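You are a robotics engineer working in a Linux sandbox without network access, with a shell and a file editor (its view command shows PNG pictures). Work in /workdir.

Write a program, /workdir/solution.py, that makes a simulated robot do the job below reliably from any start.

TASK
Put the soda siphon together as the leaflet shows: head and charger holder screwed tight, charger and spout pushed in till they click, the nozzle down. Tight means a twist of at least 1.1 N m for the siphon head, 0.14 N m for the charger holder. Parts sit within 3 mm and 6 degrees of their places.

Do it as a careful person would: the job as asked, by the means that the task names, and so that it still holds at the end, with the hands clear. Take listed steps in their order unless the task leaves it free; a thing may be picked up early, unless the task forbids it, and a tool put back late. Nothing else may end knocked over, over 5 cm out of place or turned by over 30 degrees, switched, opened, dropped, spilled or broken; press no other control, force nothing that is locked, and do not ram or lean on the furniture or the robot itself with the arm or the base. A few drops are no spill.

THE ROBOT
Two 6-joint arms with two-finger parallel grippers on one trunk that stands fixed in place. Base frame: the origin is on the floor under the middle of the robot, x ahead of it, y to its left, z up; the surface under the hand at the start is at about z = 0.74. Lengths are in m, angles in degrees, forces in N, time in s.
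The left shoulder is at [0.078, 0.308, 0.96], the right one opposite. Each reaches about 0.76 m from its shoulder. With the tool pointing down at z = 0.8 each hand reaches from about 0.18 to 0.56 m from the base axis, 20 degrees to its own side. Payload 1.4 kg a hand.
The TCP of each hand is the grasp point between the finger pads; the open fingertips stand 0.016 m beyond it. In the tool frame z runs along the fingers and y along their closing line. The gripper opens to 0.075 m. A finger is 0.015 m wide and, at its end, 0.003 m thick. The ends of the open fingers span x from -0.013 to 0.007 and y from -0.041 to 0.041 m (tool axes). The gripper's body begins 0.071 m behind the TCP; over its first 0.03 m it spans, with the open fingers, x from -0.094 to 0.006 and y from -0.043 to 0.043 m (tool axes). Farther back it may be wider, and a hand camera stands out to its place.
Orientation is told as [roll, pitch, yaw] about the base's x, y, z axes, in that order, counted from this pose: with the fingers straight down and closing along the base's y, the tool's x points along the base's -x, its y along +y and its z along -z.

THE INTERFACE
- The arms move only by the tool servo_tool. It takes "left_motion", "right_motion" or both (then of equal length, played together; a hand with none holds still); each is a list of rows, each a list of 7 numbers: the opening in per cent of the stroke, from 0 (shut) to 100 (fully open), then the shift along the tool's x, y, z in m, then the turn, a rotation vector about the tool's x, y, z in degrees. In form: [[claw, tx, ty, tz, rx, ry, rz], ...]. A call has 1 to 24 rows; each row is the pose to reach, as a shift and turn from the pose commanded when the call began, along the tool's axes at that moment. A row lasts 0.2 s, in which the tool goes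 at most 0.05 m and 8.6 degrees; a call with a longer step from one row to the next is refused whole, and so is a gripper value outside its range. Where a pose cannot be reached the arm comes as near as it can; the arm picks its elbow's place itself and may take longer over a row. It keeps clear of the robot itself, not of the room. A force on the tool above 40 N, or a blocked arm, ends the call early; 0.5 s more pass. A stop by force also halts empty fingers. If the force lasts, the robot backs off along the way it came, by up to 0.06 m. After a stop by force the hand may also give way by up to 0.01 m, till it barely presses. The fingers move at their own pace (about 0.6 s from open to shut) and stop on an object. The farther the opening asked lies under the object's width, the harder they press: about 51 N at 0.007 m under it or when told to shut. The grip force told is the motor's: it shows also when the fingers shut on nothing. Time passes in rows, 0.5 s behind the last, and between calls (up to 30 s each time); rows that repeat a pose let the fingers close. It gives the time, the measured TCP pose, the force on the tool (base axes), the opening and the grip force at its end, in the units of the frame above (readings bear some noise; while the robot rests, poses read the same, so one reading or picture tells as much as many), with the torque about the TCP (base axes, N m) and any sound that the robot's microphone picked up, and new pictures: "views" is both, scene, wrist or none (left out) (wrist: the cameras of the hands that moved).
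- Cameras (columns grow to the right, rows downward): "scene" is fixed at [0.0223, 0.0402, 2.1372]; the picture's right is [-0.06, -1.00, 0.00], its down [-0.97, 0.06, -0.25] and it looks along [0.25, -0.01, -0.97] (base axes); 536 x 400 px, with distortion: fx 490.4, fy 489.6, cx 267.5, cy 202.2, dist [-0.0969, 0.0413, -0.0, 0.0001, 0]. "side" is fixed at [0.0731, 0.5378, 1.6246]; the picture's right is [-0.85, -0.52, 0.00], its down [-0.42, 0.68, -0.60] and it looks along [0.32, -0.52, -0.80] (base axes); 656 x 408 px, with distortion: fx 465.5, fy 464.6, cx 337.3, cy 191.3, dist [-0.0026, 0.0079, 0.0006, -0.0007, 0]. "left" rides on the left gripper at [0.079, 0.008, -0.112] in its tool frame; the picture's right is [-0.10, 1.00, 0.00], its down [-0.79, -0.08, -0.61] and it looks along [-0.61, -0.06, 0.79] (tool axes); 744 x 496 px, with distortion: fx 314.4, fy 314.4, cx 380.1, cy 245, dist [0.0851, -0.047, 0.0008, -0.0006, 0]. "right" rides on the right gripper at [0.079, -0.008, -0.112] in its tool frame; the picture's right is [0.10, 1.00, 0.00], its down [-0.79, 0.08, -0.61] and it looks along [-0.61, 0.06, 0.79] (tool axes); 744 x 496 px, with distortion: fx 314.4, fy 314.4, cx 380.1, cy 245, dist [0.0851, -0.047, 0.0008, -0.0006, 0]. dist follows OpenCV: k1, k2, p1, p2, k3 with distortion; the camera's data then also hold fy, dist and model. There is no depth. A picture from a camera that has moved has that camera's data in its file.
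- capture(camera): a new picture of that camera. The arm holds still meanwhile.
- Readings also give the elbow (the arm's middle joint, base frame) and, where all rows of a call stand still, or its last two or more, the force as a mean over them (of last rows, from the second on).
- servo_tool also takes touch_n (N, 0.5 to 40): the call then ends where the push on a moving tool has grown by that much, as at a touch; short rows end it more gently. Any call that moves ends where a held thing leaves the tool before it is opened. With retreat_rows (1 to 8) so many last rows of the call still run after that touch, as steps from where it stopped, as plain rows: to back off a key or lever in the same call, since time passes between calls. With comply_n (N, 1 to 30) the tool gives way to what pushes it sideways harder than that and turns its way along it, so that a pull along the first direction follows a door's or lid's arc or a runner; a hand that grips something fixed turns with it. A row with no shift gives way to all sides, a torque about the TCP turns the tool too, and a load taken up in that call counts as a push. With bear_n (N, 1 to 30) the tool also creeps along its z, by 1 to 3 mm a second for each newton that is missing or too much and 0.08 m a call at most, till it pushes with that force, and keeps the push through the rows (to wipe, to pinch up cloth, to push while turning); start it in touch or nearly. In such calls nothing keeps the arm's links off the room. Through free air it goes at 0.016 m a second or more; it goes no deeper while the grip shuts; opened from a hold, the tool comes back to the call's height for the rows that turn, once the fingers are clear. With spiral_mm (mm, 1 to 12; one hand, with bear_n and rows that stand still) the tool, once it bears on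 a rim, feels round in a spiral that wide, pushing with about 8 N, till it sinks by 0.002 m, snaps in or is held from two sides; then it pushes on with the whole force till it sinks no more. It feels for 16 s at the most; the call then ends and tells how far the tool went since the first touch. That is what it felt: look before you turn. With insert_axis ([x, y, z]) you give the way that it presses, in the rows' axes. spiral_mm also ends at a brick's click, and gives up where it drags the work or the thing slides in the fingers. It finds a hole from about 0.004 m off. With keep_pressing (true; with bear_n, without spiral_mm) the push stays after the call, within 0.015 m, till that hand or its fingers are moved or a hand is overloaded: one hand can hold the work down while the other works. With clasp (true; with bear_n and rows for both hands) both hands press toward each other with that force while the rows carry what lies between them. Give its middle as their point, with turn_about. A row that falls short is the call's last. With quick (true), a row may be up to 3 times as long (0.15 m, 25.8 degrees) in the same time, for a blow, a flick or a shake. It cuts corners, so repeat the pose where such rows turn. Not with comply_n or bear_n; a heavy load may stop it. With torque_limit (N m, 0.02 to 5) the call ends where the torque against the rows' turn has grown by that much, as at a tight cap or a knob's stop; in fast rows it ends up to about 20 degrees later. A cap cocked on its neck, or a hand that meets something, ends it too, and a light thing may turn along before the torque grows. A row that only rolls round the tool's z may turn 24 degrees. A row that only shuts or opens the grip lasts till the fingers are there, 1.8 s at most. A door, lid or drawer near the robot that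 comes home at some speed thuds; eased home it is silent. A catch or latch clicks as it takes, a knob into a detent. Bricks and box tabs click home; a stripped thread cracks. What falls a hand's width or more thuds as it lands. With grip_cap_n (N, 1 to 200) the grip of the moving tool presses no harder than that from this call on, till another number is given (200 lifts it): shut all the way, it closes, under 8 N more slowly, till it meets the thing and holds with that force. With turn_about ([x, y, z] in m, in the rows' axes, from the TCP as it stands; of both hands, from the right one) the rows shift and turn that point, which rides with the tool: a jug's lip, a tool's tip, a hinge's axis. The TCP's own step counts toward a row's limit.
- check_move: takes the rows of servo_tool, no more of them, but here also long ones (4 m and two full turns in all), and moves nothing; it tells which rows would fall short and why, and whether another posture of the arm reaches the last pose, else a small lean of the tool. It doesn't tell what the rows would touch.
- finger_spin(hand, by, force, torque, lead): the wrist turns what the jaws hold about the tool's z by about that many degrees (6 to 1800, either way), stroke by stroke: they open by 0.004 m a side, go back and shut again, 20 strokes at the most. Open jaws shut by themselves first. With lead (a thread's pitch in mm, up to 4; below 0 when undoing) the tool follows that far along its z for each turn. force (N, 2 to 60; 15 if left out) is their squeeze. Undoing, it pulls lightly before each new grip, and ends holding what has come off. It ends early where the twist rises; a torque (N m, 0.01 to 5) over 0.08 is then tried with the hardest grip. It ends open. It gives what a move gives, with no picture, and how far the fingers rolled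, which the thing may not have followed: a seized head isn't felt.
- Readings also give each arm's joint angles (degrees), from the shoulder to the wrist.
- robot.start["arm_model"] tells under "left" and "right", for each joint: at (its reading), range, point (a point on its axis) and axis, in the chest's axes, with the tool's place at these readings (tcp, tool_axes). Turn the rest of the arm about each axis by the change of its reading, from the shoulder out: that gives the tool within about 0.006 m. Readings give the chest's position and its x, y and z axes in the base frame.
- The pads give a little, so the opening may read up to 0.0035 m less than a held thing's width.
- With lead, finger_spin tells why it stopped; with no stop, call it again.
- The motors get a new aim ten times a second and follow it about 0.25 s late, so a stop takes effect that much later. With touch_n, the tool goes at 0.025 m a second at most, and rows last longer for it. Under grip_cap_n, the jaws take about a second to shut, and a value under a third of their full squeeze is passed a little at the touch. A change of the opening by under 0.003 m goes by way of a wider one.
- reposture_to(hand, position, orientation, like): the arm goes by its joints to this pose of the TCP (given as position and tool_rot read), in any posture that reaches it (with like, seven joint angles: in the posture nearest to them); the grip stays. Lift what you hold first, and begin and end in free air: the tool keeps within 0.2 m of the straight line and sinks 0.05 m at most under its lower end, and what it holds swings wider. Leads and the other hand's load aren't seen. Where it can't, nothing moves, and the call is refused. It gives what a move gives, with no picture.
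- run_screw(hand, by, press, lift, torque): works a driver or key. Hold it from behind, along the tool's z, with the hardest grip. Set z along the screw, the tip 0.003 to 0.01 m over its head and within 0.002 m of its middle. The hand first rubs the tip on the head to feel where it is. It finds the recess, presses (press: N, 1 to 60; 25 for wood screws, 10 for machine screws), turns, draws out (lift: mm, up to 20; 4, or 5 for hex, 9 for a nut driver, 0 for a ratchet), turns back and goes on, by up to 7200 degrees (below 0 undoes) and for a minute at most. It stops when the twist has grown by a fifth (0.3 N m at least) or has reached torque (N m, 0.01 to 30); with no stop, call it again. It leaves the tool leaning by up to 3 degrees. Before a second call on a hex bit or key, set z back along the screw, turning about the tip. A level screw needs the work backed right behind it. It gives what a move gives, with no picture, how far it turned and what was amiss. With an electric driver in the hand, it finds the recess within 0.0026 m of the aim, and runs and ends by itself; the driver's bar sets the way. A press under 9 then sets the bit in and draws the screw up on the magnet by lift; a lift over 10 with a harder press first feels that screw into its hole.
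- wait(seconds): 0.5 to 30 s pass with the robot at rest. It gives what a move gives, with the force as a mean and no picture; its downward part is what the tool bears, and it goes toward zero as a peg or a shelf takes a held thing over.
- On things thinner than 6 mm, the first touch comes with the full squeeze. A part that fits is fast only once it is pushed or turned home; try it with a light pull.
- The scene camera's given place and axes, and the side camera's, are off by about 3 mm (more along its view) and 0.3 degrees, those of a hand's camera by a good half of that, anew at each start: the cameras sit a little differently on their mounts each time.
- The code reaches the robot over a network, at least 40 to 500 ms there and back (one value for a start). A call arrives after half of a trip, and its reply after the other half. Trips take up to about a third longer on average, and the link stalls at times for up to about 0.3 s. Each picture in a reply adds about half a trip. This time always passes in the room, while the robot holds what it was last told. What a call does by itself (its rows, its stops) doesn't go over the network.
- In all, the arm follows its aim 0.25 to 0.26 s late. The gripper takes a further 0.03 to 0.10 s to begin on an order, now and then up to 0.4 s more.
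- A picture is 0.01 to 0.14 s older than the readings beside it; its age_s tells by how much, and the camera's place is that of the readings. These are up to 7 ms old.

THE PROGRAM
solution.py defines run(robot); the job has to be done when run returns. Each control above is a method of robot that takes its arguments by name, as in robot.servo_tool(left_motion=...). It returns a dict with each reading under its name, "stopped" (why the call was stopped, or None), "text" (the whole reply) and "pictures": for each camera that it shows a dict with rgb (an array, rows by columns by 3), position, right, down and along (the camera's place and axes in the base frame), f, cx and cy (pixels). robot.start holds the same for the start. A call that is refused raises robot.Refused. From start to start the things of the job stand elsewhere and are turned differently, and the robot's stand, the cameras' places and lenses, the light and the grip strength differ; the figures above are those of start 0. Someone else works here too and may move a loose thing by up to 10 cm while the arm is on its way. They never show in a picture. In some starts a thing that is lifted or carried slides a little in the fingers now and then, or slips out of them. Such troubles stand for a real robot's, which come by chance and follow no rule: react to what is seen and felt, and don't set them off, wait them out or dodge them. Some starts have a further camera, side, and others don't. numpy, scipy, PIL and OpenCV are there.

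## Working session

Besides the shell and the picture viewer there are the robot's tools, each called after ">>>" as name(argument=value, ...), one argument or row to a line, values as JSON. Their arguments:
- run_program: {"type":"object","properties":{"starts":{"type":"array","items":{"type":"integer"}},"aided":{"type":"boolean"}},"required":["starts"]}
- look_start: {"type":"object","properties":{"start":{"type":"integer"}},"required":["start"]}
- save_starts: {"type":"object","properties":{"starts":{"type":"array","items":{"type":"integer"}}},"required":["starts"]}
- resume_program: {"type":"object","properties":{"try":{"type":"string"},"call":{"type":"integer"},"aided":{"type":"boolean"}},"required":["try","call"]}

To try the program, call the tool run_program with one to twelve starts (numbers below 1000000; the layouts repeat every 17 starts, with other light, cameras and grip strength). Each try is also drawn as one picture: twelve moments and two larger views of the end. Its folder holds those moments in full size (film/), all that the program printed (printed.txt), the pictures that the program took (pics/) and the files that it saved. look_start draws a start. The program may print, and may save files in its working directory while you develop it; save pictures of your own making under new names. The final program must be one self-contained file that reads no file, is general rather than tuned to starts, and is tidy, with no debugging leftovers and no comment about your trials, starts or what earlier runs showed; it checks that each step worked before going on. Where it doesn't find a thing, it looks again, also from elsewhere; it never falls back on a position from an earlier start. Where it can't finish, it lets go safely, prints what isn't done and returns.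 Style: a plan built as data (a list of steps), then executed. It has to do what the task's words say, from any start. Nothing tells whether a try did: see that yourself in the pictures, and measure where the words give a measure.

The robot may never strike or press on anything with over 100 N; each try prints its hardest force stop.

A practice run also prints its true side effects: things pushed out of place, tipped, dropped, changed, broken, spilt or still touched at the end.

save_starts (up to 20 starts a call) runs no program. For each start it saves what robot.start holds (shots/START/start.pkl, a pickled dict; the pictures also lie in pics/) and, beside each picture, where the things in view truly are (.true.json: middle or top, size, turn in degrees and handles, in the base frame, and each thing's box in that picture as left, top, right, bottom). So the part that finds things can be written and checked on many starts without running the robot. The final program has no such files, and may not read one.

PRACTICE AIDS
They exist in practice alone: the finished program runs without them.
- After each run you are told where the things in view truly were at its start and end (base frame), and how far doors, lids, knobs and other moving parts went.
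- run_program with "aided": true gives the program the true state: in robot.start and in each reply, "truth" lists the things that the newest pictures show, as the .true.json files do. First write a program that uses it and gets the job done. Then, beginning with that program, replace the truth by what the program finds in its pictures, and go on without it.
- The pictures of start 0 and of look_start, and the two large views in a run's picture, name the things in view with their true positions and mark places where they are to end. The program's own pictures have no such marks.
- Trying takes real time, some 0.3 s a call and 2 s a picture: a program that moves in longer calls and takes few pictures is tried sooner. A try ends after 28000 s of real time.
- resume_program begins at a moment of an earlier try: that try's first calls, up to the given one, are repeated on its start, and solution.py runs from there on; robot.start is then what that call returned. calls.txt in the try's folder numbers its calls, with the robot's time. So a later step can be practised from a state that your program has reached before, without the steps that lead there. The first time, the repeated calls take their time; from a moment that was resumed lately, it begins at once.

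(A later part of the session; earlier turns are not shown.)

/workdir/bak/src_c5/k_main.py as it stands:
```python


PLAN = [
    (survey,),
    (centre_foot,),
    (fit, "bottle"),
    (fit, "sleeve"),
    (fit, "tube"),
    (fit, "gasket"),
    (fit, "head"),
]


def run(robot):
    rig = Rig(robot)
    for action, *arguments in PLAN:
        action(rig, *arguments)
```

```bash
cd /workdir; wc -l src/*.py; cat src/j_job.py src/k_main.py
```

```text
   330 src/a_geom.py
    64 src/b_shapes.py
    84 src/c_arm.py
   190 src/d_belief.py
   259 src/e_vision.py
   252 src/f_find.py
   137 src/g_space.py
   227 src/h_motion.py
   328 src/i_plan.py
   448 src/j_job.py
    42 src/k_main.py
  2361 total


# ---------------------------------------------------------------- looking round

SURVEY = [(0.25, 0.32, 0, 0), (0.38, 0.33, 12, 0), (0.38, 0.17, 15, 30), (0.26, 0.13, 0, 10)]
RESTLESS = spread((0.25, 0.25, 0.02), (0.02, 0.02, 0.1))
PUSHED = spread((2.5, 2.5, 0.1), (0.1, 0.1, 2))
SLIPPED = spread(1.2, (2, 5, 2))


def park(rig, side):
    """A free hand goes out of the way."""
    goal = rig.belief.posture(side, PARKED[side])[0]
    if side not in rig.grips and effort(rig.belief.q[side], goal) > 8:
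        rig.travel(side, goal)


def survey(rig):
    """Both hands photograph the table in turn."""
    belief, shots = rig.belief, []
    for side in sorted(SIDES, key=lambda s: -abs(belief.pose(s)[1, 3])):
        park(rig, side)
    for side in SIDES:
        for x, y, tilt, yaw in SURVEY:
            tool = pose((x, y * OUTWARD[side], 0.99), tool_turns([tilt], [-yaw * OUTWARD[side]])[0])
            rig.travel(side, belief.posture(side, tool)[0])
            shots.append(Shot(rig.eyes, side, rig.picture(side)))
        park(rig, side)
    read_survey(rig.eyes, shots)
    rig.missing = {name: origin(belief.pose("leaflet")) - 0.18 * X for name in MARKS if name not in belief.local}


def look(rig, side, name=None):
    """Takes a picture and brings the belief up to date. Tells whether the thing named is seen, or None if unsure."""
    belief = rig.belief
    view = rig.eyes.view(side, rig.picture(side))
    for thing in belief.things():
        if belief.parent[thing] is None and thing != "leaflet":
            belief.loosen(thing, RESTLESS)
    rig.eyes.track_fingers(view)
    return rig.eyes.track_all(view, name).get(name)


def locate(rig, name):
    """Looks for a thing from one place after another, first where it last was."""
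    belief, last, shots = rig.belief, rig.missing[name], []
    hold(rig, None)
    middle = origin(belief.pose("leaflet")) - 0.18 * X
    places = [middle + (x, y, 0) for x in (-0.1, 0.08) for y in np.arange(-0.3, 0.31, 0.12)]
    for place in [np.r_[last[:2], TABLE]] + sorted(places, key=lambda p: norm(p - last)):
        points = place + np.array(box((-0.04, 0.04), (-0.04, 0.04), (0.02,)))
        side = min(SIDES, key=lambda s: -place[1] * OUTWARD[s])
        if not shots:
            for hand in SIDES:
                rise(rig, hand)
        park(rig, OTHER[side])
        q = viewpoint(rig, side, points, distances=(0.33, 0.4), tilts=(8, 22, 35))
        if q is not None:
            rig.travel(side, q)
            shots.append(Shot(rig.eyes, side, rig.picture(side)))
            rig.eyes.track_all(shots[-1].recall(rig.eyes))
            if len(shots) > 1 and find_in_shots(rig.eyes, shots[:-4:-1], name):
                del rig.missing[name]
                return
    raise Trouble(f"the {name} is nowhere to be seen")


def rise(rig, side):
    """A low hand goes straight up, as far as there is room."""
    hand, room = rig.belief.pose(side), Room(rig.belief, rig.widths, side)
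    goals = rig.belief.eased(side, shifted(hand, np.arange(0.03, 0.97 - hand[2, 3], 0.03)[:, None] * Z))
    if len(goals):
        free = np.isfinite(np.cumsum(rate(room, goals[:, None])))
        if free.any():
            rig.go(side, goals[free][-1])


# ---------------------------------------------------------------- taking and putting

def grasp(rig, side, name, grip, taken):
    """Brings the open hand to a part, watching it, and shuts the fingers on it."""
    belief = rig.belief
    tool = lambda back: backed(belief.pose(name) @ taken, back)
    rig.claw[side] = grip.opening() / STROKE * 100
    rig.travel(side, belief.posture(side, belief.eased(side, tool(STAND_OFF)))[0])
    belief.loosen(belief.root(name), PUSHED)
    for back, pace in ((0.012, 0.35), (0, 0.2)):
        expected, seen = origin(tool(0)), look(rig, side, name)
        if seen is False or (back and not seen):
            back_off(rig, side)
            if belief.parent[name] is None:
                rig.lose(name)
            raise Trouble(f"the {name} is not where it was")
        if norm(origin(tool(0)) - expected) > 0.02:
            raise Trouble(f"the {name} has moved")
        rig.go(side, belief.eased(side, tool(back)) if back else tool(0), pace)
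    rig.trim(side, tool(0), 1.2, tries=3)
    rig.grip(side, 0)
    if not -5 < rig.widths[side] / MM - grip.width < 3.5:
        let_go(rig, side, grip.opening())
        raise Trouble(f"the fingers did not close on the {name}")
    rig.grips[side] = grip


def back_off(rig, side):
    hand = rig.belief.pose(side)
    for goal in (rig.belief.eased(side, backed(hand, 0.04)), shifted(hand, 0.04 * Z)):
        if rig.belief.posture(side, goal)[1] > 0:
            return rig.go(side, goal, 0.3)


def let_go(rig, side, width):
    rig.grips.pop(side, None)
    rig.grip(side, width)
    back_off(rig, side)


def hold(rig, grip):
    """The helping hand steadies the siphon with this grip; with None it lets go."""
    belief = rig.belief
    if rig.grips.get(HELPER) is grip or belief.load(HELPER):
        return
    if HELPER in rig.grips:
        let_go(rig, HELPER, rig.grips[HELPER].opening())
    if grip:
        cost, taken = choose_hold(rig, grip)
        if not np.isfinite(cost):
            raise Trouble("the helping hand cannot get at the siphon")
        park(rig, WORKER)
        grasp(rig, HELPER, "bottle", grip, taken)
    belief.loosen("foot", PUSHED)
    belief.loosen("bottle", spread((0.5, 0.5, 0.1), 0.7))
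    look(rig, HELPER)


def take(rig, name, choice):
    """Lifts a part."""
    belief, side, grip = rig.belief, choice.side, choice.grip
    if not np.isfinite(choice.cost):
        raise Trouble(f"no hand can take the {name} to its place")
    park(rig, OTHER[side])
    belief.local[name] = belief.local[name] @ choice.spin
    grasp(rig, side, name, grip, choice.grasp)
    lift, middle = LIFT + bool(belief.parent[name]) * PARTS[name].entry * MM, apply(choice.grasp, grip.middle())
    belief.attach(name, side)
    belief.loosen(name, spread((0.7, 3, 0.5), (2, 1, 2)), middle)
    belief.tie(name, side, middle, (0, 0, 0), [1], 0.3)
    rig.go(side, shifted(belief.pose(side), lift * Z), pace=0.3)
    check_hold(rig, side)


def check_hold(rig, side):
    """Sees how the part lies in the fingers now."""
    belief, name = rig.belief, rig.belief.load(side)
    belief.loosen(name, SLIPPED, apply(inverse(belief.local[name]), rig.grips[side].middle()))
    look(rig, side, name)


def rate_held(rig, side, goals, entry):
    name = rig.belief.load(side)
    return rate_placings(rig, side, name, rig.grips[side], inverse(rig.belief.local[name])[None], goals, entry)[0]


def hover(rig, side, frame, seats, entry):
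    """Carries a held part to just before the best of its seats; returns the tool's pose as a function of the way left."""
    belief, name = rig.belief, rig.belief.load(side)
    cost = rate_held(rig, side, belief.pose(frame) @ seats, entry)
    if not np.isfinite(cost.min()):
        raise Trouble(f"the {name} cannot be put down as it is held")
    chosen = seats[cost.argmin()]
    out = -np.array(PARTS[name].way) if entry else axes(chosen).T @ Z
    tool = lambda left: belief.pose(frame) @ chosen @ pose(out * left * MM) @ inverse(belief.local[name])
    rig.travel(side, belief.posture(side, tool(entry + HOVER / MM))[0])
    if frame:
        belief.loosen(belief.root(frame), PUSHED)
    check_hold(rig, side)
    return tool


def set_down(rig, side, goals):
    """Puts a held part on the table."""
    belief, name = rig.belief, rig.belief.load(side)
    tool = hover(rig, side, None, goals, 0)
    rig.go(side, tool(4), pace=0.3)
    rig.go(side, tool(-1), pace=0.15, free=False)
    belief.attach(name, None)
    let_go(rig, side, (rig.grips[side].width + 12) * MM)
    belief.loosen(name, spread(2, 3))
    if goals[0][2, 2] > 0.99:
        belief.tie(name, None, (0, 0, 0), (0, 0, TABLE), [2], 0.1, (Z, Z), 0.1)
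    if look(rig, side, name) is False:
        rig.lose(name)
        raise Trouble(f"the {name} did not stay where it was put")


def move(rig, name, goals):
    """Puts a part elsewhere on the table."""
    choice = choose(rig, name, goals)
    take(rig, name, choice)
    set_down(rig, choice.side, goals)


# ---------------------------------------------------------------- fitting

def doubt_across(belief, name):
    """The covariance of a part's leading end against its base, across its way and in the room's axes."""
    part = PARTS[name]
    way = rotate(axes(part.seat), part.way)
    across = axes(belief.pose(part.base)) @ (np.eye(3) - np.outer(way, way))
    return across @ belief.doubt(name, part.base) @ across.T


def watch(rig, side, name, later):
    """A free hand goes where its camera shows best how a part meets its base."""
    belief = rig.belief
    if side in rig.grips:
        return
    points = np.array([origin(belief.pose(name)), apply(belief.pose(name), SHAPES[name].centre)])
    doubt = doubt_across(belief, name)
    q = viewpoint(rig, side, points, doubt * (3 * MM) ** 2 / np.trace(doubt), belief.stack(PARTS[name].base), later)
    if q is not None:
        rig.claw[side] = 100.0
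        rig.travel(side, q)
        look(rig, side)


def line_up(rig, side, name, tool):
    """Moves and looks until it is sure where the part's leading end is before its seat."""
    belief, part, other = rig.belief, PARTS[name], OTHER[side]
    later = belief.posture(side, np.array([tool(part.entry), tool(part.entry / 2), tool(0)]))[0]
    sure = (0.35 + part.play / 3.5) * MM
    watch(rig, other, name, later)
    for slack in (1, 1.3, 1.7, 2.5, 3):
        rig.go(side, tool(part.entry + 5), pace=0.2)
        look(rig, side, name)
        look(rig, other)
        if np.linalg.eigvalsh(doubt_across(belief, name))[-1] > (slack * sure) ** 2:
            watch(rig, other, name, later)
        elif norm(rig.miss(side, tool(part.entry + 5), origin(belief.local[name]))[0]) < 4 * slack:
            return
    raise Trouble(f"the {name} does not line up with its place")


def push(rig, side, name, goal):
    """Leads a held part along its way to a goal. Where it meets a rim, it feels round for the way in."""
    belief = rig.belief
    way, share = rotate(axes(belief.pose(name)), PARTS[name].way), np.r_[1:25, 0] / 24
    spiral = rotate(turn(way, 1080 * share), unit(cross(way, X - Y + Z))) * share[:, None]
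    for path in [rig.line(side, goal, 0.004)] + [belief.posture(side, shifted(goal, spiral * mm * MM))[0] for mm in (4, 7)]:
        rig.follow(side, path, free=False)
        if rig.miss(side, goal, origin(belief.local[name]))[0] @ way > -3.8 or "snap" in rig.heard:
            return
    raise Trouble(f"the {name} does not go in")


def enter(rig, side, name, tool):
    """Leads the part home past its rims, seeing on the way that it does go in."""
    belief, part = rig.belief, PARTS[name]
    way = rotate(axes(belief.pose(name)), part.way)
    for rim in (part.entry, *part.rims):
        left = max(rim - 9, part.over)
        rig.trim(side, tool(rim + 4), max(part.play / 4, 0.55), origin(belief.local[name]), way)
        push(rig, side, name, tool(left))
        if "snap" not in rig.heard and rim == part.entry:
            belief.loosen(name, SLIPPED / 9, apply(inverse(belief.local[name]), rig.grips[side].middle()))
            look(rig, side, name)
            look(rig, OTHER[side])
            off = apply(inverse(belief.pose(part.base) @ part.seat), origin(belief.pose(name))) / MM
            if -off @ part.way > left + 6 or norm(cross(off, np.array(part.way))) > part.play + 2.5:
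                raise Trouble(f"the {name} misses its place")
    if not part.snaps and left > part.over:
        push(rig, side, name, tool(part.over))


def press_home(rig, side, name):
    """Pushes harder and harder until the part clicks, while the other hand pushes back."""
    belief, other = rig.belief, OTHER[side]
    way, at = rotate(axes(belief.pose(name)), PARTS[name].way), origin(belief.pose(name))
    slack = {hand: rig.drives[hand].command for hand in SIDES}
    for push in np.arange(3, 19, 3)[:, None] * way:
        clicked = "snap" in rig.heard
        back = rig.strain(other, -push, at) + rig.strain(other, push * Z, origin(belief.pose("bottle")))
        if not rig.ramp({side: slack[side] + rig.strain(side, push, at), other: slack[other] + back}) or clicked:
            break
    rig.ramp({side: belief.q[side] + rig.drives[side].trail[:, 0], other: slack[other]})
    if "snap" not in rig.heard:
        raise Trouble(f"the {name} does not click")


def settle(belief, name, rows=(0, 1, 2)):
    """The part is known to sit on its base."""
    part = PARTS[name]
    mouth = -np.array(part.way) * part.entry * MM
    belief.tie(name, part.base, mouth, apply(part.seat, mouth), list(rows), 0.7, (Z, Z), 1.0)


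def insert(rig, side, name):
    """Puts a held part on its base, and sees that it sits there."""
    belief, part = rig.belief, PARTS[name]
    tool = hover(rig, side, part.base, part.seats(), part.entry)
    try:
        line_up(rig, side, name, tool)
        rig.heard = ""
        enter(rig, side, name, tool)
        if part.snaps:
            press_home(rig, side, name)
    except Trouble:
        if belief.load(side):
            rig.go(side, tool(part.entry + 10), pace=0.2)
        raise
    belief.attach(name, part.base)
    let_go(rig, side, (rig.grips[side].width + 12) * MM)
    belief.local[name] = belief.local[name] @ pose(np.array(part.way) * max(part.over, 0) * 0.7 * MM)
    belief.loosen(name, spread((0.7, 0.7, 2 + part.over / 3), 2), -np.array(part.way) * part.entry * MM)
    if not part.snaps:
        if not any([look(rig, side, name), look(rig, OTHER[side], name)]):
            rig.lose(name)
        if not seated(belief, name):
            raise Trouble(f"the {name} does not sit in its place")
    settle(belief, name)


# ---------------------------------------------------------------- screwing

def wind(rig, name, thread, degrees):
    """Turns a gripped part clockwise along its thread until it is tight, or by so many degrees.
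    Returns how far it went before it began to bind, and the greatest twist."""
    belief, drive, sense = rig.belief, rig.drives[WORKER], np.sign(degrees)
    hand, axis = belief.pose(WORKER), pose(origin(belief.pose(name)))

    def postures(angles):
        screw = pose(-np.outer(2 + thread.pitch * angles / 360, Z) * MM, turn(Z, -sense * angles))
        return belief.posture(WORKER, axis @ screw @ inverse(axis) @ hand)[0]

    aim, went, careful, twists = 0.0, 0.0, 0, [0.0]
    while aim < abs(degrees) and max(twists) < thread.aim and np.sum(np.array(twists) > thread.enough) < 5:
        last, aim = aim, min(aim + (thread.step if careful else 50), abs(degrees))
        if careful:
            done = rig.ramp({WORKER: drive.command + np.diff(postures(np.array([last, aim])), axis=0)[0]})
        else:
            done = rig.follow(WORKER, postures(np.linspace(last, aim, 6)[1:]), 0.6, free=False,
                              torque_limit=thread.snug + 0.04)
        if "out of reach" in rig.reply["text"]:
            degrees = 0
        turned = (40 - sense * np.degrees(angle_about(Z, hand[:3, 1], belief.pose(WORKER)[:3, 1]))) % 360 - 40
        twists.append(rig.reply[WORKER + "_ft_torque"][2] - drive.trail[5, 1] * STIFFNESS[5])
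        careful = 3 if not done or twists[-1] > thread.snug else max(careful - 1, 0)
        aim = aim if done else max(turned, last + 1)
        went = turned if max(twists[:-1]) < 0.5 else went
    return sense * went, max(twists)


def stroke(rig, name, thread, wanted):
    """Takes hold of a part on its thread, turns it and lets go; returns the greatest twist."""
    belief = rig.belief
    taken, degrees = choose_stroke(rig, name, thread.grip, wanted)
    grasp(rig, WORKER, name, thread.grip, taken)
    turned, twist = wind(rig, name, thread, degrees)
    rig.relax(WORKER)
    sunk = min(thread.pitch * turned / 360, max(off_seat(belief, name)[0] + thread.travel, 0))
    belief.local[name] = belief.local[name] @ seat(0, 0, -sunk, -turned)
    belief.loosen(name, spread((0.3, 0.3, 0.7), (0.5, 0.5, 4 + 6 * twist)))
    belief.loosen("foot", PUSHED)
    settle(belief, name, (0, 1))
    let_go(rig, WORKER, thread.grip.opening())
    look(rig, WORKER, name)
    return twist


# ---------------------------------------------------------------- the steps

def find_all(rig):
    for name in list(rig.missing):
        locate(rig, name)


def place_foot(rig):
    """Clears a spot that both hands reach well, and stands the foot on it."""
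    belief = rig.belief
    rig.spot, in_the_way = choose_spot(belief)
    for name in in_the_way:
        move(rig, name, free_place(rig, name))
    if norm(rig.spot - origin(belief.pose("foot"))) > 0.008:
        move(rig, "foot", pose(rig.spot) @ SPINS)
    if norm(rig.spot - origin(belief.pose("foot"))) > 0.012:
        raise Trouble("the foot is not on its spot")


def fit(rig, name):
    """Brings a part to its seat, by way of another place on the table if no one grasp will do."""
    belief, part = rig.belief, PARTS[name]
    sides = (WORKER,) if part.hold else SIDES
    seats = lambda: belief.pose(part.base) @ part.seats()
    if belief.parent[name] in SIDES and not np.isfinite(rate_held(rig, belief.parent[name], seats(), part.entry).min()):
        set_down(rig, belief.parent[name], free_place(rig, name, sides))
    if belief.parent[name] not in SIDES:
        if seated(belief, name) and not part.snaps:
            return
        if choose(rig, name, seats(), part.entry, sides).cost > 25:
            hold(rig, None)
            move(rig, name, free_place(rig, name, sides))
        hold(rig, part.hold)
        take(rig, name, choose(rig, name, seats(), part.entry, sides))
    insert(rig, belief.parent[name], name)


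def screw(rig, name):
    """Turns a part, stroke by stroke, until it is tight and all the way down."""
    thread = THREADS[name]
    hold(rig, thread.hold)
    if not any(stroke(rig, name, thread, 360) >= thread.enough for _ in range(14)):
        raise Trouble(f"the {name} does not get tight")
    look(rig, HELPER)
    if not seated(rig.belief, name, thread.travel):
        raise Trouble(f"the {name} binds before it is down")


def swivel(rig):
    """Turns the whole siphon until its lever points to the helping hand, which then can hold it by the collar."""
    belief = rig.belief
    hold(rig, None)
    park(rig, HELPER)
    along = (belief.pose("bottle") @ choose_hold(rig, COLLAR, without=["head"])[1])[:3, 2]
    yaw = np.clip(np.degrees(np.arctan2(along[0], -along[1])), -55, -25)
    for _ in range(4):
        by = (yaw_of(belief.pose("head")) - yaw + 180) % 360 - 180
        if abs(by) < 7:
            return
        stroke(rig, "head", dataclasses.replace(THREADS["head"], pitch=0), by)
    raise Trouble("the siphon does not turn")


def stand_clear(rig):
    hold(rig, None)
    for side in SIDES:
        park(rig, side)


def tidy_up(rig, keep=()):
    """After a mishap: the hands give up what the step does not need, and what is lost is looked for."""
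    belief = rig.belief
    for side, grip in list(rig.grips.items()):
        if belief.load(side) and belief.load(side) not in keep:
            set_down(rig, side, free_place(rig, belief.load(side)))
        elif side == WORKER and not belief.load(side):
            rig.relax(side)
            let_go(rig, side, grip.opening())
    find_all(rig)


PLAN = [
    ("look over the table", survey),
    ("stand the foot in the middle", place_foot),
    ("set the bottle in the foot", fit, "bottle"),
    ("put the sleeve in the neck", fit, "sleeve"),
    ("put the riser tube in", fit, "tube"),
    ("lay the gasket on the tube", fit, "gasket"),
    ("set the head on the bottle", fit, "head"),
    ("screw the head tight", screw, "head"),
    ("turn the siphon toward the hands", swivel),
    ("push the spout in", fit, "spout"),
    ("push the charger in", fit, "charger"),
    ("set the holder over the charger", fit, "holder"),
    ("screw the holder tight", screw, "holder"),
    ("take the hands away", stand_clear),
]
TRIES = 6


def attempt(rig, action, arguments):
    """Tries a step until it works; False if it does not."""
    for _ in range(TRIES):
        try:
            tidy_up(rig, arguments)
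            action(rig, *arguments)
            return True
        except Trouble as trouble:
            print(f"Trouble: {trouble}.")
    return False


def run(robot):
    rig = Rig(robot)
    for number, (_, action, *arguments) in enumerate(PLAN):
        if not attempt(rig, action, arguments):
            rig.missing.clear()
            attempt(rig, stand_clear, ())
            print("Not done:", "; ".join(step[0] for step in PLAN[number:]))
            return
    print("The siphon is put together.")
```

```bash
cd /workdir; cat src/i_plan.py
```

```text
# ---------------------------------------------------------------- the parts, and where to take them

@dataclasses.dataclass(frozen=True)
class Grip:
    """The middle between the fingers' contacts, the width there and how far the fingertips
    reach past it, in mm; and the leans of the tool that suit it, in degrees."""
    at: tuple
    width: float
    bite: float
    tilts: tuple
    cost: float = 0.0
    slant: float = 0.0
    yaw: float = 0.0
    flips: tuple = (0, 180)

    def grasps(self):
        """The tool's poses in the part's axes. A shallow bite is taken with the fingers' leading corner."""
        R = tool_turns(self.tilts, [0], self.flips)
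        corner = max(5.5 - self.bite, 0) * np.clip(-4 * R[:, 2, 0], -1, 1)
        return (pose(np.array(self.at) * MM, turn(Z, self.yaw) @ turn(X, self.slant) @ R)
                @ pose((np.outer(-corner, X) + (self.bite - 16) * Z) * MM))

    def opening(self):
        return min(STROKE, (self.width + 20) * MM)

    def middle(self):
        return (16 - self.bite) * MM * Z


@dataclasses.dataclass(frozen=True)
class Part:
    """How a part is held and how it goes on its base. It enters along its own axis `way`, over `entry` mm,
    with `play` mm to spare at the mouth, and is let go `over` mm short of its seat; below 0 it is pressed.
    It passes further `rims` so many mm short of its seat. The helping hand has the grip `hold` on the siphon."""
    grips: tuple
    base: str = None
    seat: np.ndarray = None
    entry: float = 0.0
    play: float = 0.0
    over: float = 0.0
    way: tuple = (0, 0, -1)
    rims: tuple = ()
    round: bool = True
    snaps: bool = False
    hold: Grip = None

    def seats(self):
        return self.seat @ (SPINS if self.way[2] else SPINS[:1])


@dataclasses.dataclass(frozen=True)
class Thread:
    """How a part is screwed on: it sinks by `pitch` mm a turn and `travel` mm in all. From a twist of `snug` N m on
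    it is turned in steps of `step` degrees toward a twist of `aim`; `enough` makes it tight."""
    grip: Grip
    hold: Grip
    pitch: float
    travel: float
    snug: float
    enough: float
    aim: float
    step: float


def seat(x, y, z, yaw=0):
    return pose(np.array([x, y, z]) * MM, turn(Z, yaw))


def spins(degrees):
    return pose(R=turn(Z, degrees))


WORKER, HELPER = "right", "left"
BODY = Grip((0, 0, 95), 59.6, 17, (76, 80), flips=(180,))
COLLAR = Grip((0, 0, 164.5), 49.6, 16, (72, 76, 80), flips=(180,))
PARTS = {
    "foot": Part((Grip((0, 35.6, 16), 8.5, 4.5, (0, 15, 30), slant=14),)),
    "bottle": Part((Grip((0, 0, 154), 35.2, 10, (0, 10, 20, 30, 45)), Grip((0, 0, 85), 59.6, 14, (60, 75, 90), 3)),
                   "foot", seat(0, 0, 5), 17, 2.5, -3),
    "sleeve": Part((Grip((0, 0, 53), 35.2, 5, (0, 10, 20, 30, 45, 60, 75)),), "bottle", seat(0, 0, 115), 50, 2.3, 4),
    "tube": Part((Grip((0, 0, 152.5), 29.6, 5, (30, 40, 50, 60, 70, 80, 95)), Grip((0, 0, 112), 8, 6, (60, 85, 110, 125))),
                 "sleeve", seat(0, 0, -94), 150, 5, 9),
    "gasket": Part((Grip((0, 0, 3.6), 32, 2.2, (0, 10, 20, 30)),), "tube", seat(0, 0, 155), 16, 2.2, 0.5),
    "head": Part((Grip((0, 0, 46.5), 36, 4, (0, 10, -10, 20, -20, 30, -30), yaw=90),), "bottle", seat(0, 0, 162), 22, 1.8, -1,
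                 rims=(9,), round=False),
    "spout": Part((Grip((-17, 0, 0), 16.2, 5, (0, 10, 20, 30, 45)), Grip((-22, 0, 0), 16.2, 5, (0, -7, -14, -21, -30), 1)),
                  "head", seat(0, -32.3, 45, 90), 12, 1.3, 0, (1, 0, 0), round=False, snaps=True, hold=COLLAR),
    "charger": Part((Grip((0, 0, 42), 17.8, 14, (0, 10, 20, 30, 45)), Grip((0, 0, 45), 17.8, 6.5, (30, 45, 60, 75), 1)),
                    "head", seat(52, 0, 45), 10, 2, 0, snaps=True, hold=COLLAR),
    "holder": Part((Grip((0, 0, 48), 30.2, 13, (0, 10, 20, 30, 45, 60, 75)),), "head", seat(52, 0, 47.3), 63, 2.5, -1,
                   rims=(7,), hold=COLLAR),
}
THREADS = {
    "head": Thread(Grip((0, 0, 46.5), 36, 4, (10, 15, 20), yaw=90, flips=(0,)), BODY, 3, 8.6, 0.3, 1.25, 1.5, 5),
    "holder": Thread(Grip((0, 0, 50), 30.2, 10, (10, 15, 20, 25), flips=(0,)), COLLAR, 2, 5.5, 0.1, 0.25, 0.38, 3),
}
SPINS = spins(np.arange(0, 360, 15))
STAND_OFF = 0.055
LIFT = 0.045
HOVER = 0.018
PARKED = {side: pose((0.25, 0.35 * OUTWARD[side], 1.0), tool_turns([8], [0])[0]) for side in SIDES}


def backed(tool, distance):
    return tool @ pose(-distance * Z)


def leaning(tools):
    return degrees_between(tools[..., :3, 2], -Z) / 30


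def yaw_of(T):
    return np.degrees(np.arctan2(T[..., 1, 0], T[..., 0, 0]))


def off_seat(belief, name):
    """How far a part is short of its seat and beside it, in mm, and by how many degrees it leans there."""
    part = PARTS[name]
    T, mouth = inverse(part.seat) @ belief.relative(name, part.base)[0], -np.array(part.way) * part.entry * MM
    off = (apply(T, mouth) - mouth) / MM
    return -off @ part.way, norm(cross(off, np.array(part.way))), degrees_between(T[:3, 2], Z)


def seated(belief, name, sunk=0.0):
    if name not in belief.local or belief.parent[name] != PARTS[name].base:
        return False
    short, beside, lean = off_seat(belief, name)
    return abs(short + sunk) < 3 and beside < 3 and lean < 5


def rate(room, tools, **near):
    """A cost for each row of tool poses; infinite where one is out of reach or too near to something.
    Things named may come as near as given, in mm."""
    q, free = room.belief.posture(room.side, tools)
    free = free.min(-1)
    cost, chosen = np.full(free.shape, np.inf), free > 2
    if chosen.any():
        gaps = room.gaps(q[chosen].reshape(-1, 6)).reshape(chosen.sum(), tools.shape[-3], -1).min(1)
        least, easy = room.needs(4, **near), room.needs(22, **{name: gap + 0.1 for name, gap in near.items()})
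        cost[chosen] = np.where((gaps >= least).all(1), 5 * ramp(free[chosen], 14, 2) ** 2
                                + 6 * (ramp(gaps, easy, least) ** 2).sum(1), np.inf)
    return cost


def room_for(rig, side, **options):
    """The room as it will be with the other arm out of the way, unless that arm is holding something."""
    belief, other = rig.belief.copy(), OTHER[side]
    if other not in rig.grips:
        belief.moved(other, belief.posture(other, PARKED[other])[0])
    return Room(belief, rig.widths, side, **options)


def rate_grasps(rig, side, grip, tools, lift=0.0, without=(), **near):
    """Costs of coming to these tool poses with open fingers, and of lifting from there."""
    stations = [tools, rig.belief.eased(side, backed(tools, STAND_OFF))] + [shifted(tools, lift * Z)] * (lift > 0)
    return rate(room_for(rig, side, width=grip.opening(), without=without), np.stack(stations, -3), **near)


def rate_picks(rig, side, name, grip):
    """For each grasp of a grip, the cost of taking a part with it and the best turn of it about the part."""
    belief, part = rig.belief, PARTS[name]
    T = belief.pose(name)
    turns = spins(np.degrees(np.arctan2(T[2, 1], T[2, 0]))) @ SPINS if part.round else SPINS[:1]
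    tools = T @ turns @ grip.grasps()[:, None]
    near = {other: -2.5 for other in belief.stack(name)} | {"table": 0.3, name: 0.5}
    if name == "spout":
        near["block"] = 0.5
    cost = rate_grasps(rig, side, grip, tools, LIFT, **near) + leaning(tools) + grip.cost
    cost += (abs(T[2, 2]) < 0.7) * 40 * np.abs(tools[..., 2, 1])
    return cost.min(1), turns[cost.argmin(1)]


def rate_placings(rig, side, name, grip, grasps, goals, entry=0):
    """Costs by grasp and by pose that the part may be put in: on its base if it enters there, else on the table."""
    part, tools = PARTS[name], goals @ grasps[:, None]
    out = (-rotate(axes(goals), part.way) if entry else Z) * (entry * MM + HOVER)
    near = {other: -2.5 for other in rig.belief.stack(part.base)} if entry else {}
    stations = [tools, shifted(tools, out / 2), shifted(tools, out), rig.belief.eased(side, backed(tools, 0.04))]
    room = room_for(rig, side, width=(grip.width + 12) * MM, without=[name])
    return rate(room, np.stack(stations, 2), table=0.3, **near) + leaning(tools)


@dataclasses.dataclass
class Choice:
    cost: float
    side: str
    grip: Grip
    grasp: np.ndarray
    spin: np.ndarray


def choose(rig, name, goals, entry=0, sides=SIDES):
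    """The best hand and grasp to take a part and put it in one of the goal poses."""
    choices = []
    for side, grip in itertools.product(sides, PARTS[name].grips):
        cost, turns = rate_picks(rig, side, name, grip)
        cost += rate_placings(rig, side, name, grip, grip.grasps(), goals, entry).min(1)
        choices.append(Choice(cost.min(), side, grip, grip.grasps()[cost.argmin()], turns[cost.argmin()]))
    return min(choices, key=lambda choice: choice.cost)


def choose_hold(rig, grip, without=()):
    """The cost of the best hold on the bottle from the side, and that grasp."""
    grasps = (spins(np.arange(0, 360, 3)) @ grip.grasps()[:, None]).reshape(-1, 4, 4)
    cost = rate_grasps(rig, HELPER, grip, rig.belief.pose("bottle") @ grasps, without=without, bottle=2, head=3, table=6)
    return cost.min(), grasps[cost.argmin()]


def choose_stroke(rig, name, grip, wanted):
    """The grasp from which a part can be turned farthest toward so many degrees clockwise, and how far that is.
    The head leaves room for the fingers on two sides only."""
    turns = -np.sign(wanted) * np.arange(0, 360, 5)
    grasps = spins(turns) @ grip.grasps()[:, None]
    cost = rate_grasps(rig, WORKER, grip, rig.belief.pose(name) @ grasps, without=[name], tube=-9, gasket=-9)
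    ahead = sliding_window_view(np.tile(cost, 2), len(turns), 1)[:, :len(turns)]
    reach = np.minimum(5 * (np.cumsum(ahead, -1) < np.inf).sum(-1) - 5, abs(wanted))
    askew = 0 if PARTS[name].round else np.abs((turns + 90) % 180 - 90)
    merit = np.where(askew <= 20, reach - 1.5 * askew - 2 * cost, -np.inf)
    best = np.unravel_index(merit.argmax(), merit.shape)
    if not np.isfinite(merit[best]) or reach[best] <= 0:
        raise Trouble(f"the hand has no room to turn the {name}")
    return grasps[best], np.sign(wanted) * reach[best]


# ---------------------------------------------------------------- places on the table

def inside_table(belief, points):
    """How far points are from the table's edges; the leaflet stands at the middle of its back."""
    x, y = np.moveaxis(points - origin(belief.pose("leaflet")), -1, 0)[:2]
    return np.minimum(np.minimum(x + 0.355, -x), 0.38 - np.abs(y))


def crowding(belief, name, poses, others):
    """For each pose, the gap that a thing would have to some others and to the table's edges."""
    centres, radii = apply(poses, SHAPES[name].filling[:, :3]), SHAPES[name].filling[:, 3]
    gaps = [SHAPES[other].gap(belief.pose(other), centres, radii, 0.15) for other in others]
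    return np.min(gaps + [inside_table(belief, centres) - radii], (0, -1))


def off_work(name, poses, spots):
    """The gap between a thing and the siphon on its spot, or the hand that holds it while that thing still waits."""
    offsets = (apply(poses, SHAPES[name].filling[:, :3]) - spots[..., None, :]) * [1, 1, 0]
    if name not in PARTS or PARTS[name].hold:
        arm = turn(Z, 60) @ X
        offsets = offsets - np.clip(offsets @ arm, 0, 0.25)[..., None] * arm
    return (norm(offsets) - SHAPES[name].filling[:, 3]).min(-1) - 0.045


def choose_spot(belief):
    """Where to build the siphon, in reach of both hands, and the parts that are in the way there."""
    x, y = (a.ravel() for a in np.meshgrid(np.arange(0.245, 0.375, 0.005), np.arange(-0.13, 0.075, 0.005)))
    spots = np.vstack([origin(belief.pose("foot")), np.c_[x, y, 0 * x + TABLE]])
    cost = norm((spots[:, :2] - (0.30, -0.04)) / (0.05, 0.065)) ** 2 + 2 * (np.arange(len(spots)) > 0)
    cost += 8 * ramp(norm(spots[:, :2] - (0.06, -0.30)), 0.40, 0.48) + 50 * ramp(inside_table(belief, spots), 0.07, 0.045)
    cost += 20 * ramp(belief.pose("leaflet")[0, 3] - spots[:, 0], 0.16, 0.12)
    gaps = {name: off_work(name, belief.pose(name), spots) for name in belief.things() if name not in ("foot", "leaflet")}
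    gaps["block"] = gaps["block"] + 0.005
    for name, gap in gaps.items():
        cost += 2.5 * ramp(gap, 0.05, 0.015) ** 2 + (gap < 0.015) * {"block": 50, "spout": 50, "charger": 8}.get(name, 1.5)
    best = cost.argmin()
    return spots[best], [name for name in PARTS if name in gaps and name != "spout" and gaps[name][best] < 0.015]


def free_place(rig, name, onward=()):
    """Poses on the table that a part can be brought to, and from which one of the onward hands can bring it to its seat."""
    belief, part = rig.belief, PARTS[name]
    rest = LYING.get(name, np.eye(4))
    rest = shifted(rest, -apply(rest, SHAPES[name].centre) * [1, 1, 0])
    x, y = (a.ravel() for a in np.meshgrid(np.arange(0.22, 0.50, 0.025), np.arange(-0.36, 0.37, 0.03)))
    places = pose(np.c_[x, y, 0 * x + TABLE])[:, None] @ SPINS[::2] @ rest
    places = places.reshape(-1, 1, 4, 4) if name in LYING else places
    gaps = np.minimum(crowding(belief, name, places, set(belief.things()) - {name}), off_work(name, places, rig.spot) - 0.015)
    crowded = 8 * ramp(gaps.min(1), 0.06, 0.012) ** 2
    order = np.argsort(crowded + norm(origin(places[:, 0]) - origin(belief.pose(name))) + np.arange(len(places)) % 7 / 3)
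    chosen = order[crowded[order] < 8][:480 // places.shape[1]]
    hand = belief.root(name)
    ends = [[(0, hand, rig.grips[hand], inverse(belief.local[name]))] if hand in SIDES else
            [(cost, side, grip, grasp) for side in SIDES if side not in rig.grips for grip in part.grips
             for cost, grasp in zip(rate_picks(rig, side, name, grip)[0], grip.grasps())]]
    if onward:
        seats = belief.pose(part.base) @ part.seats()
        ends.append([(cost, side, grip, grasp) for side in onward for grip in part.grips for cost, grasp in zip(
            rate_placings(rig, side, name, grip, grip.grasps(), seats, part.entry).min(1) + grip.cost, grip.grasps())])
    total = crowded[chosen] + 3 * norm(origin(places[chosen, 0]) - origin(belief.pose(name)))
    for options in ends:
        total += np.min([cost + rate_placings(rig, side, name, grip, grasp[None], places[chosen].reshape(-1, 4, 4))
                        .reshape(len(chosen), -1).min(1) for cost, side, grip, grasp in sorted(options, key=lambda o: o[0])[:7]], 0)
    if not np.isfinite(total.min(initial=np.inf)):
        raise Trouble(f"there is no place to put the {name} down")
    return places[chosen[total.argmin()]]


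# ---------------------------------------------------------------- places to look from

GAZE = pose(origin(MOUNT) * [1, 0, 1], turn(Y, -21))


def viewpoint(rig, side, points, doubt=None, subject=(), later=(), distances=(0.2, 0.26, 0.32), tilts=(15, 35, 55, 72)):
    """The posture from which a hand's camera shows some points of a subject unhidden and takes most of the doubt
    away, or None. It stays well clear of the other arm, also in the postures that this will take later."""
    belief, other = rig.belief, OTHER[side]
    turns = tool_turns(tilts, np.arange(0, 360, 20), (0, 60, -60, 120, -120))
    gazes = np.concatenate([backed(pose(points.mean(0), turns), distance) for distance in distances])
    tools, room, cost = gazes @ inverse(GAZE), Room(belief, rig.widths, side), np.zeros(len(gazes))
    for posture in (belief.q[other], *later):
        ahead, free = belief.copy(), np.isfinite(cost)
        ahead.moved(other, posture)
        cost[free] = np.maximum(cost[free], rate(Room(ahead, rig.widths, side), tools[free, None], arm=38))
    free = np.isfinite(cost)
    if not free.any():
        return None
    q, eyes, along = belief.posture(side, tools[free])[0], origin(gazes[free]), gazes[free][:, :3, 2]
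    balls = [np.column_stack(robot_balls(belief, other, belief.q[other], rig.widths[other]))]
    balls += [np.c_[apply(belief.pose(n), SHAPES[n].filling[:, :3]), SHAPES[n].filling[:, 3]]
              for n in belief.things() if n not in subject]
    balls = np.vstack(balls)
    offsets, spans = balls[:, :3] - points[:, None], (eyes[:, None] - points)[:, :, None]
    nearest = np.clip(dot(offsets, spans) / dot(spans, spans), 0, 1)[..., None] * spans
    cost = cost[free] + 12 * ramp((norm(offsets - nearest) - balls[:, 3]).min(-1), 0.02, 0).mean(1)
    if doubt is not None:
        grain = (norm(eyes - points.mean(0)) * 0.004)[:, None, None]
        told = (np.eye(3) - 0.95 * along[:, :, None] * along[:, None]) / grain ** 2
        left = np.linalg.inv(np.linalg.inv(doubt + (0.1 * MM) ** 2 * np.eye(3)) + told)
        cost += 8 * np.sqrt(np.linalg.eigvalsh(left)[:, -1]) / MM
    best = q[np.argsort(cost + effort(belief.q[side], q) / 80)[:9:3]]
    return next((goal for goal in best if route(room, belief.q[side], goal) is not None), None)
```

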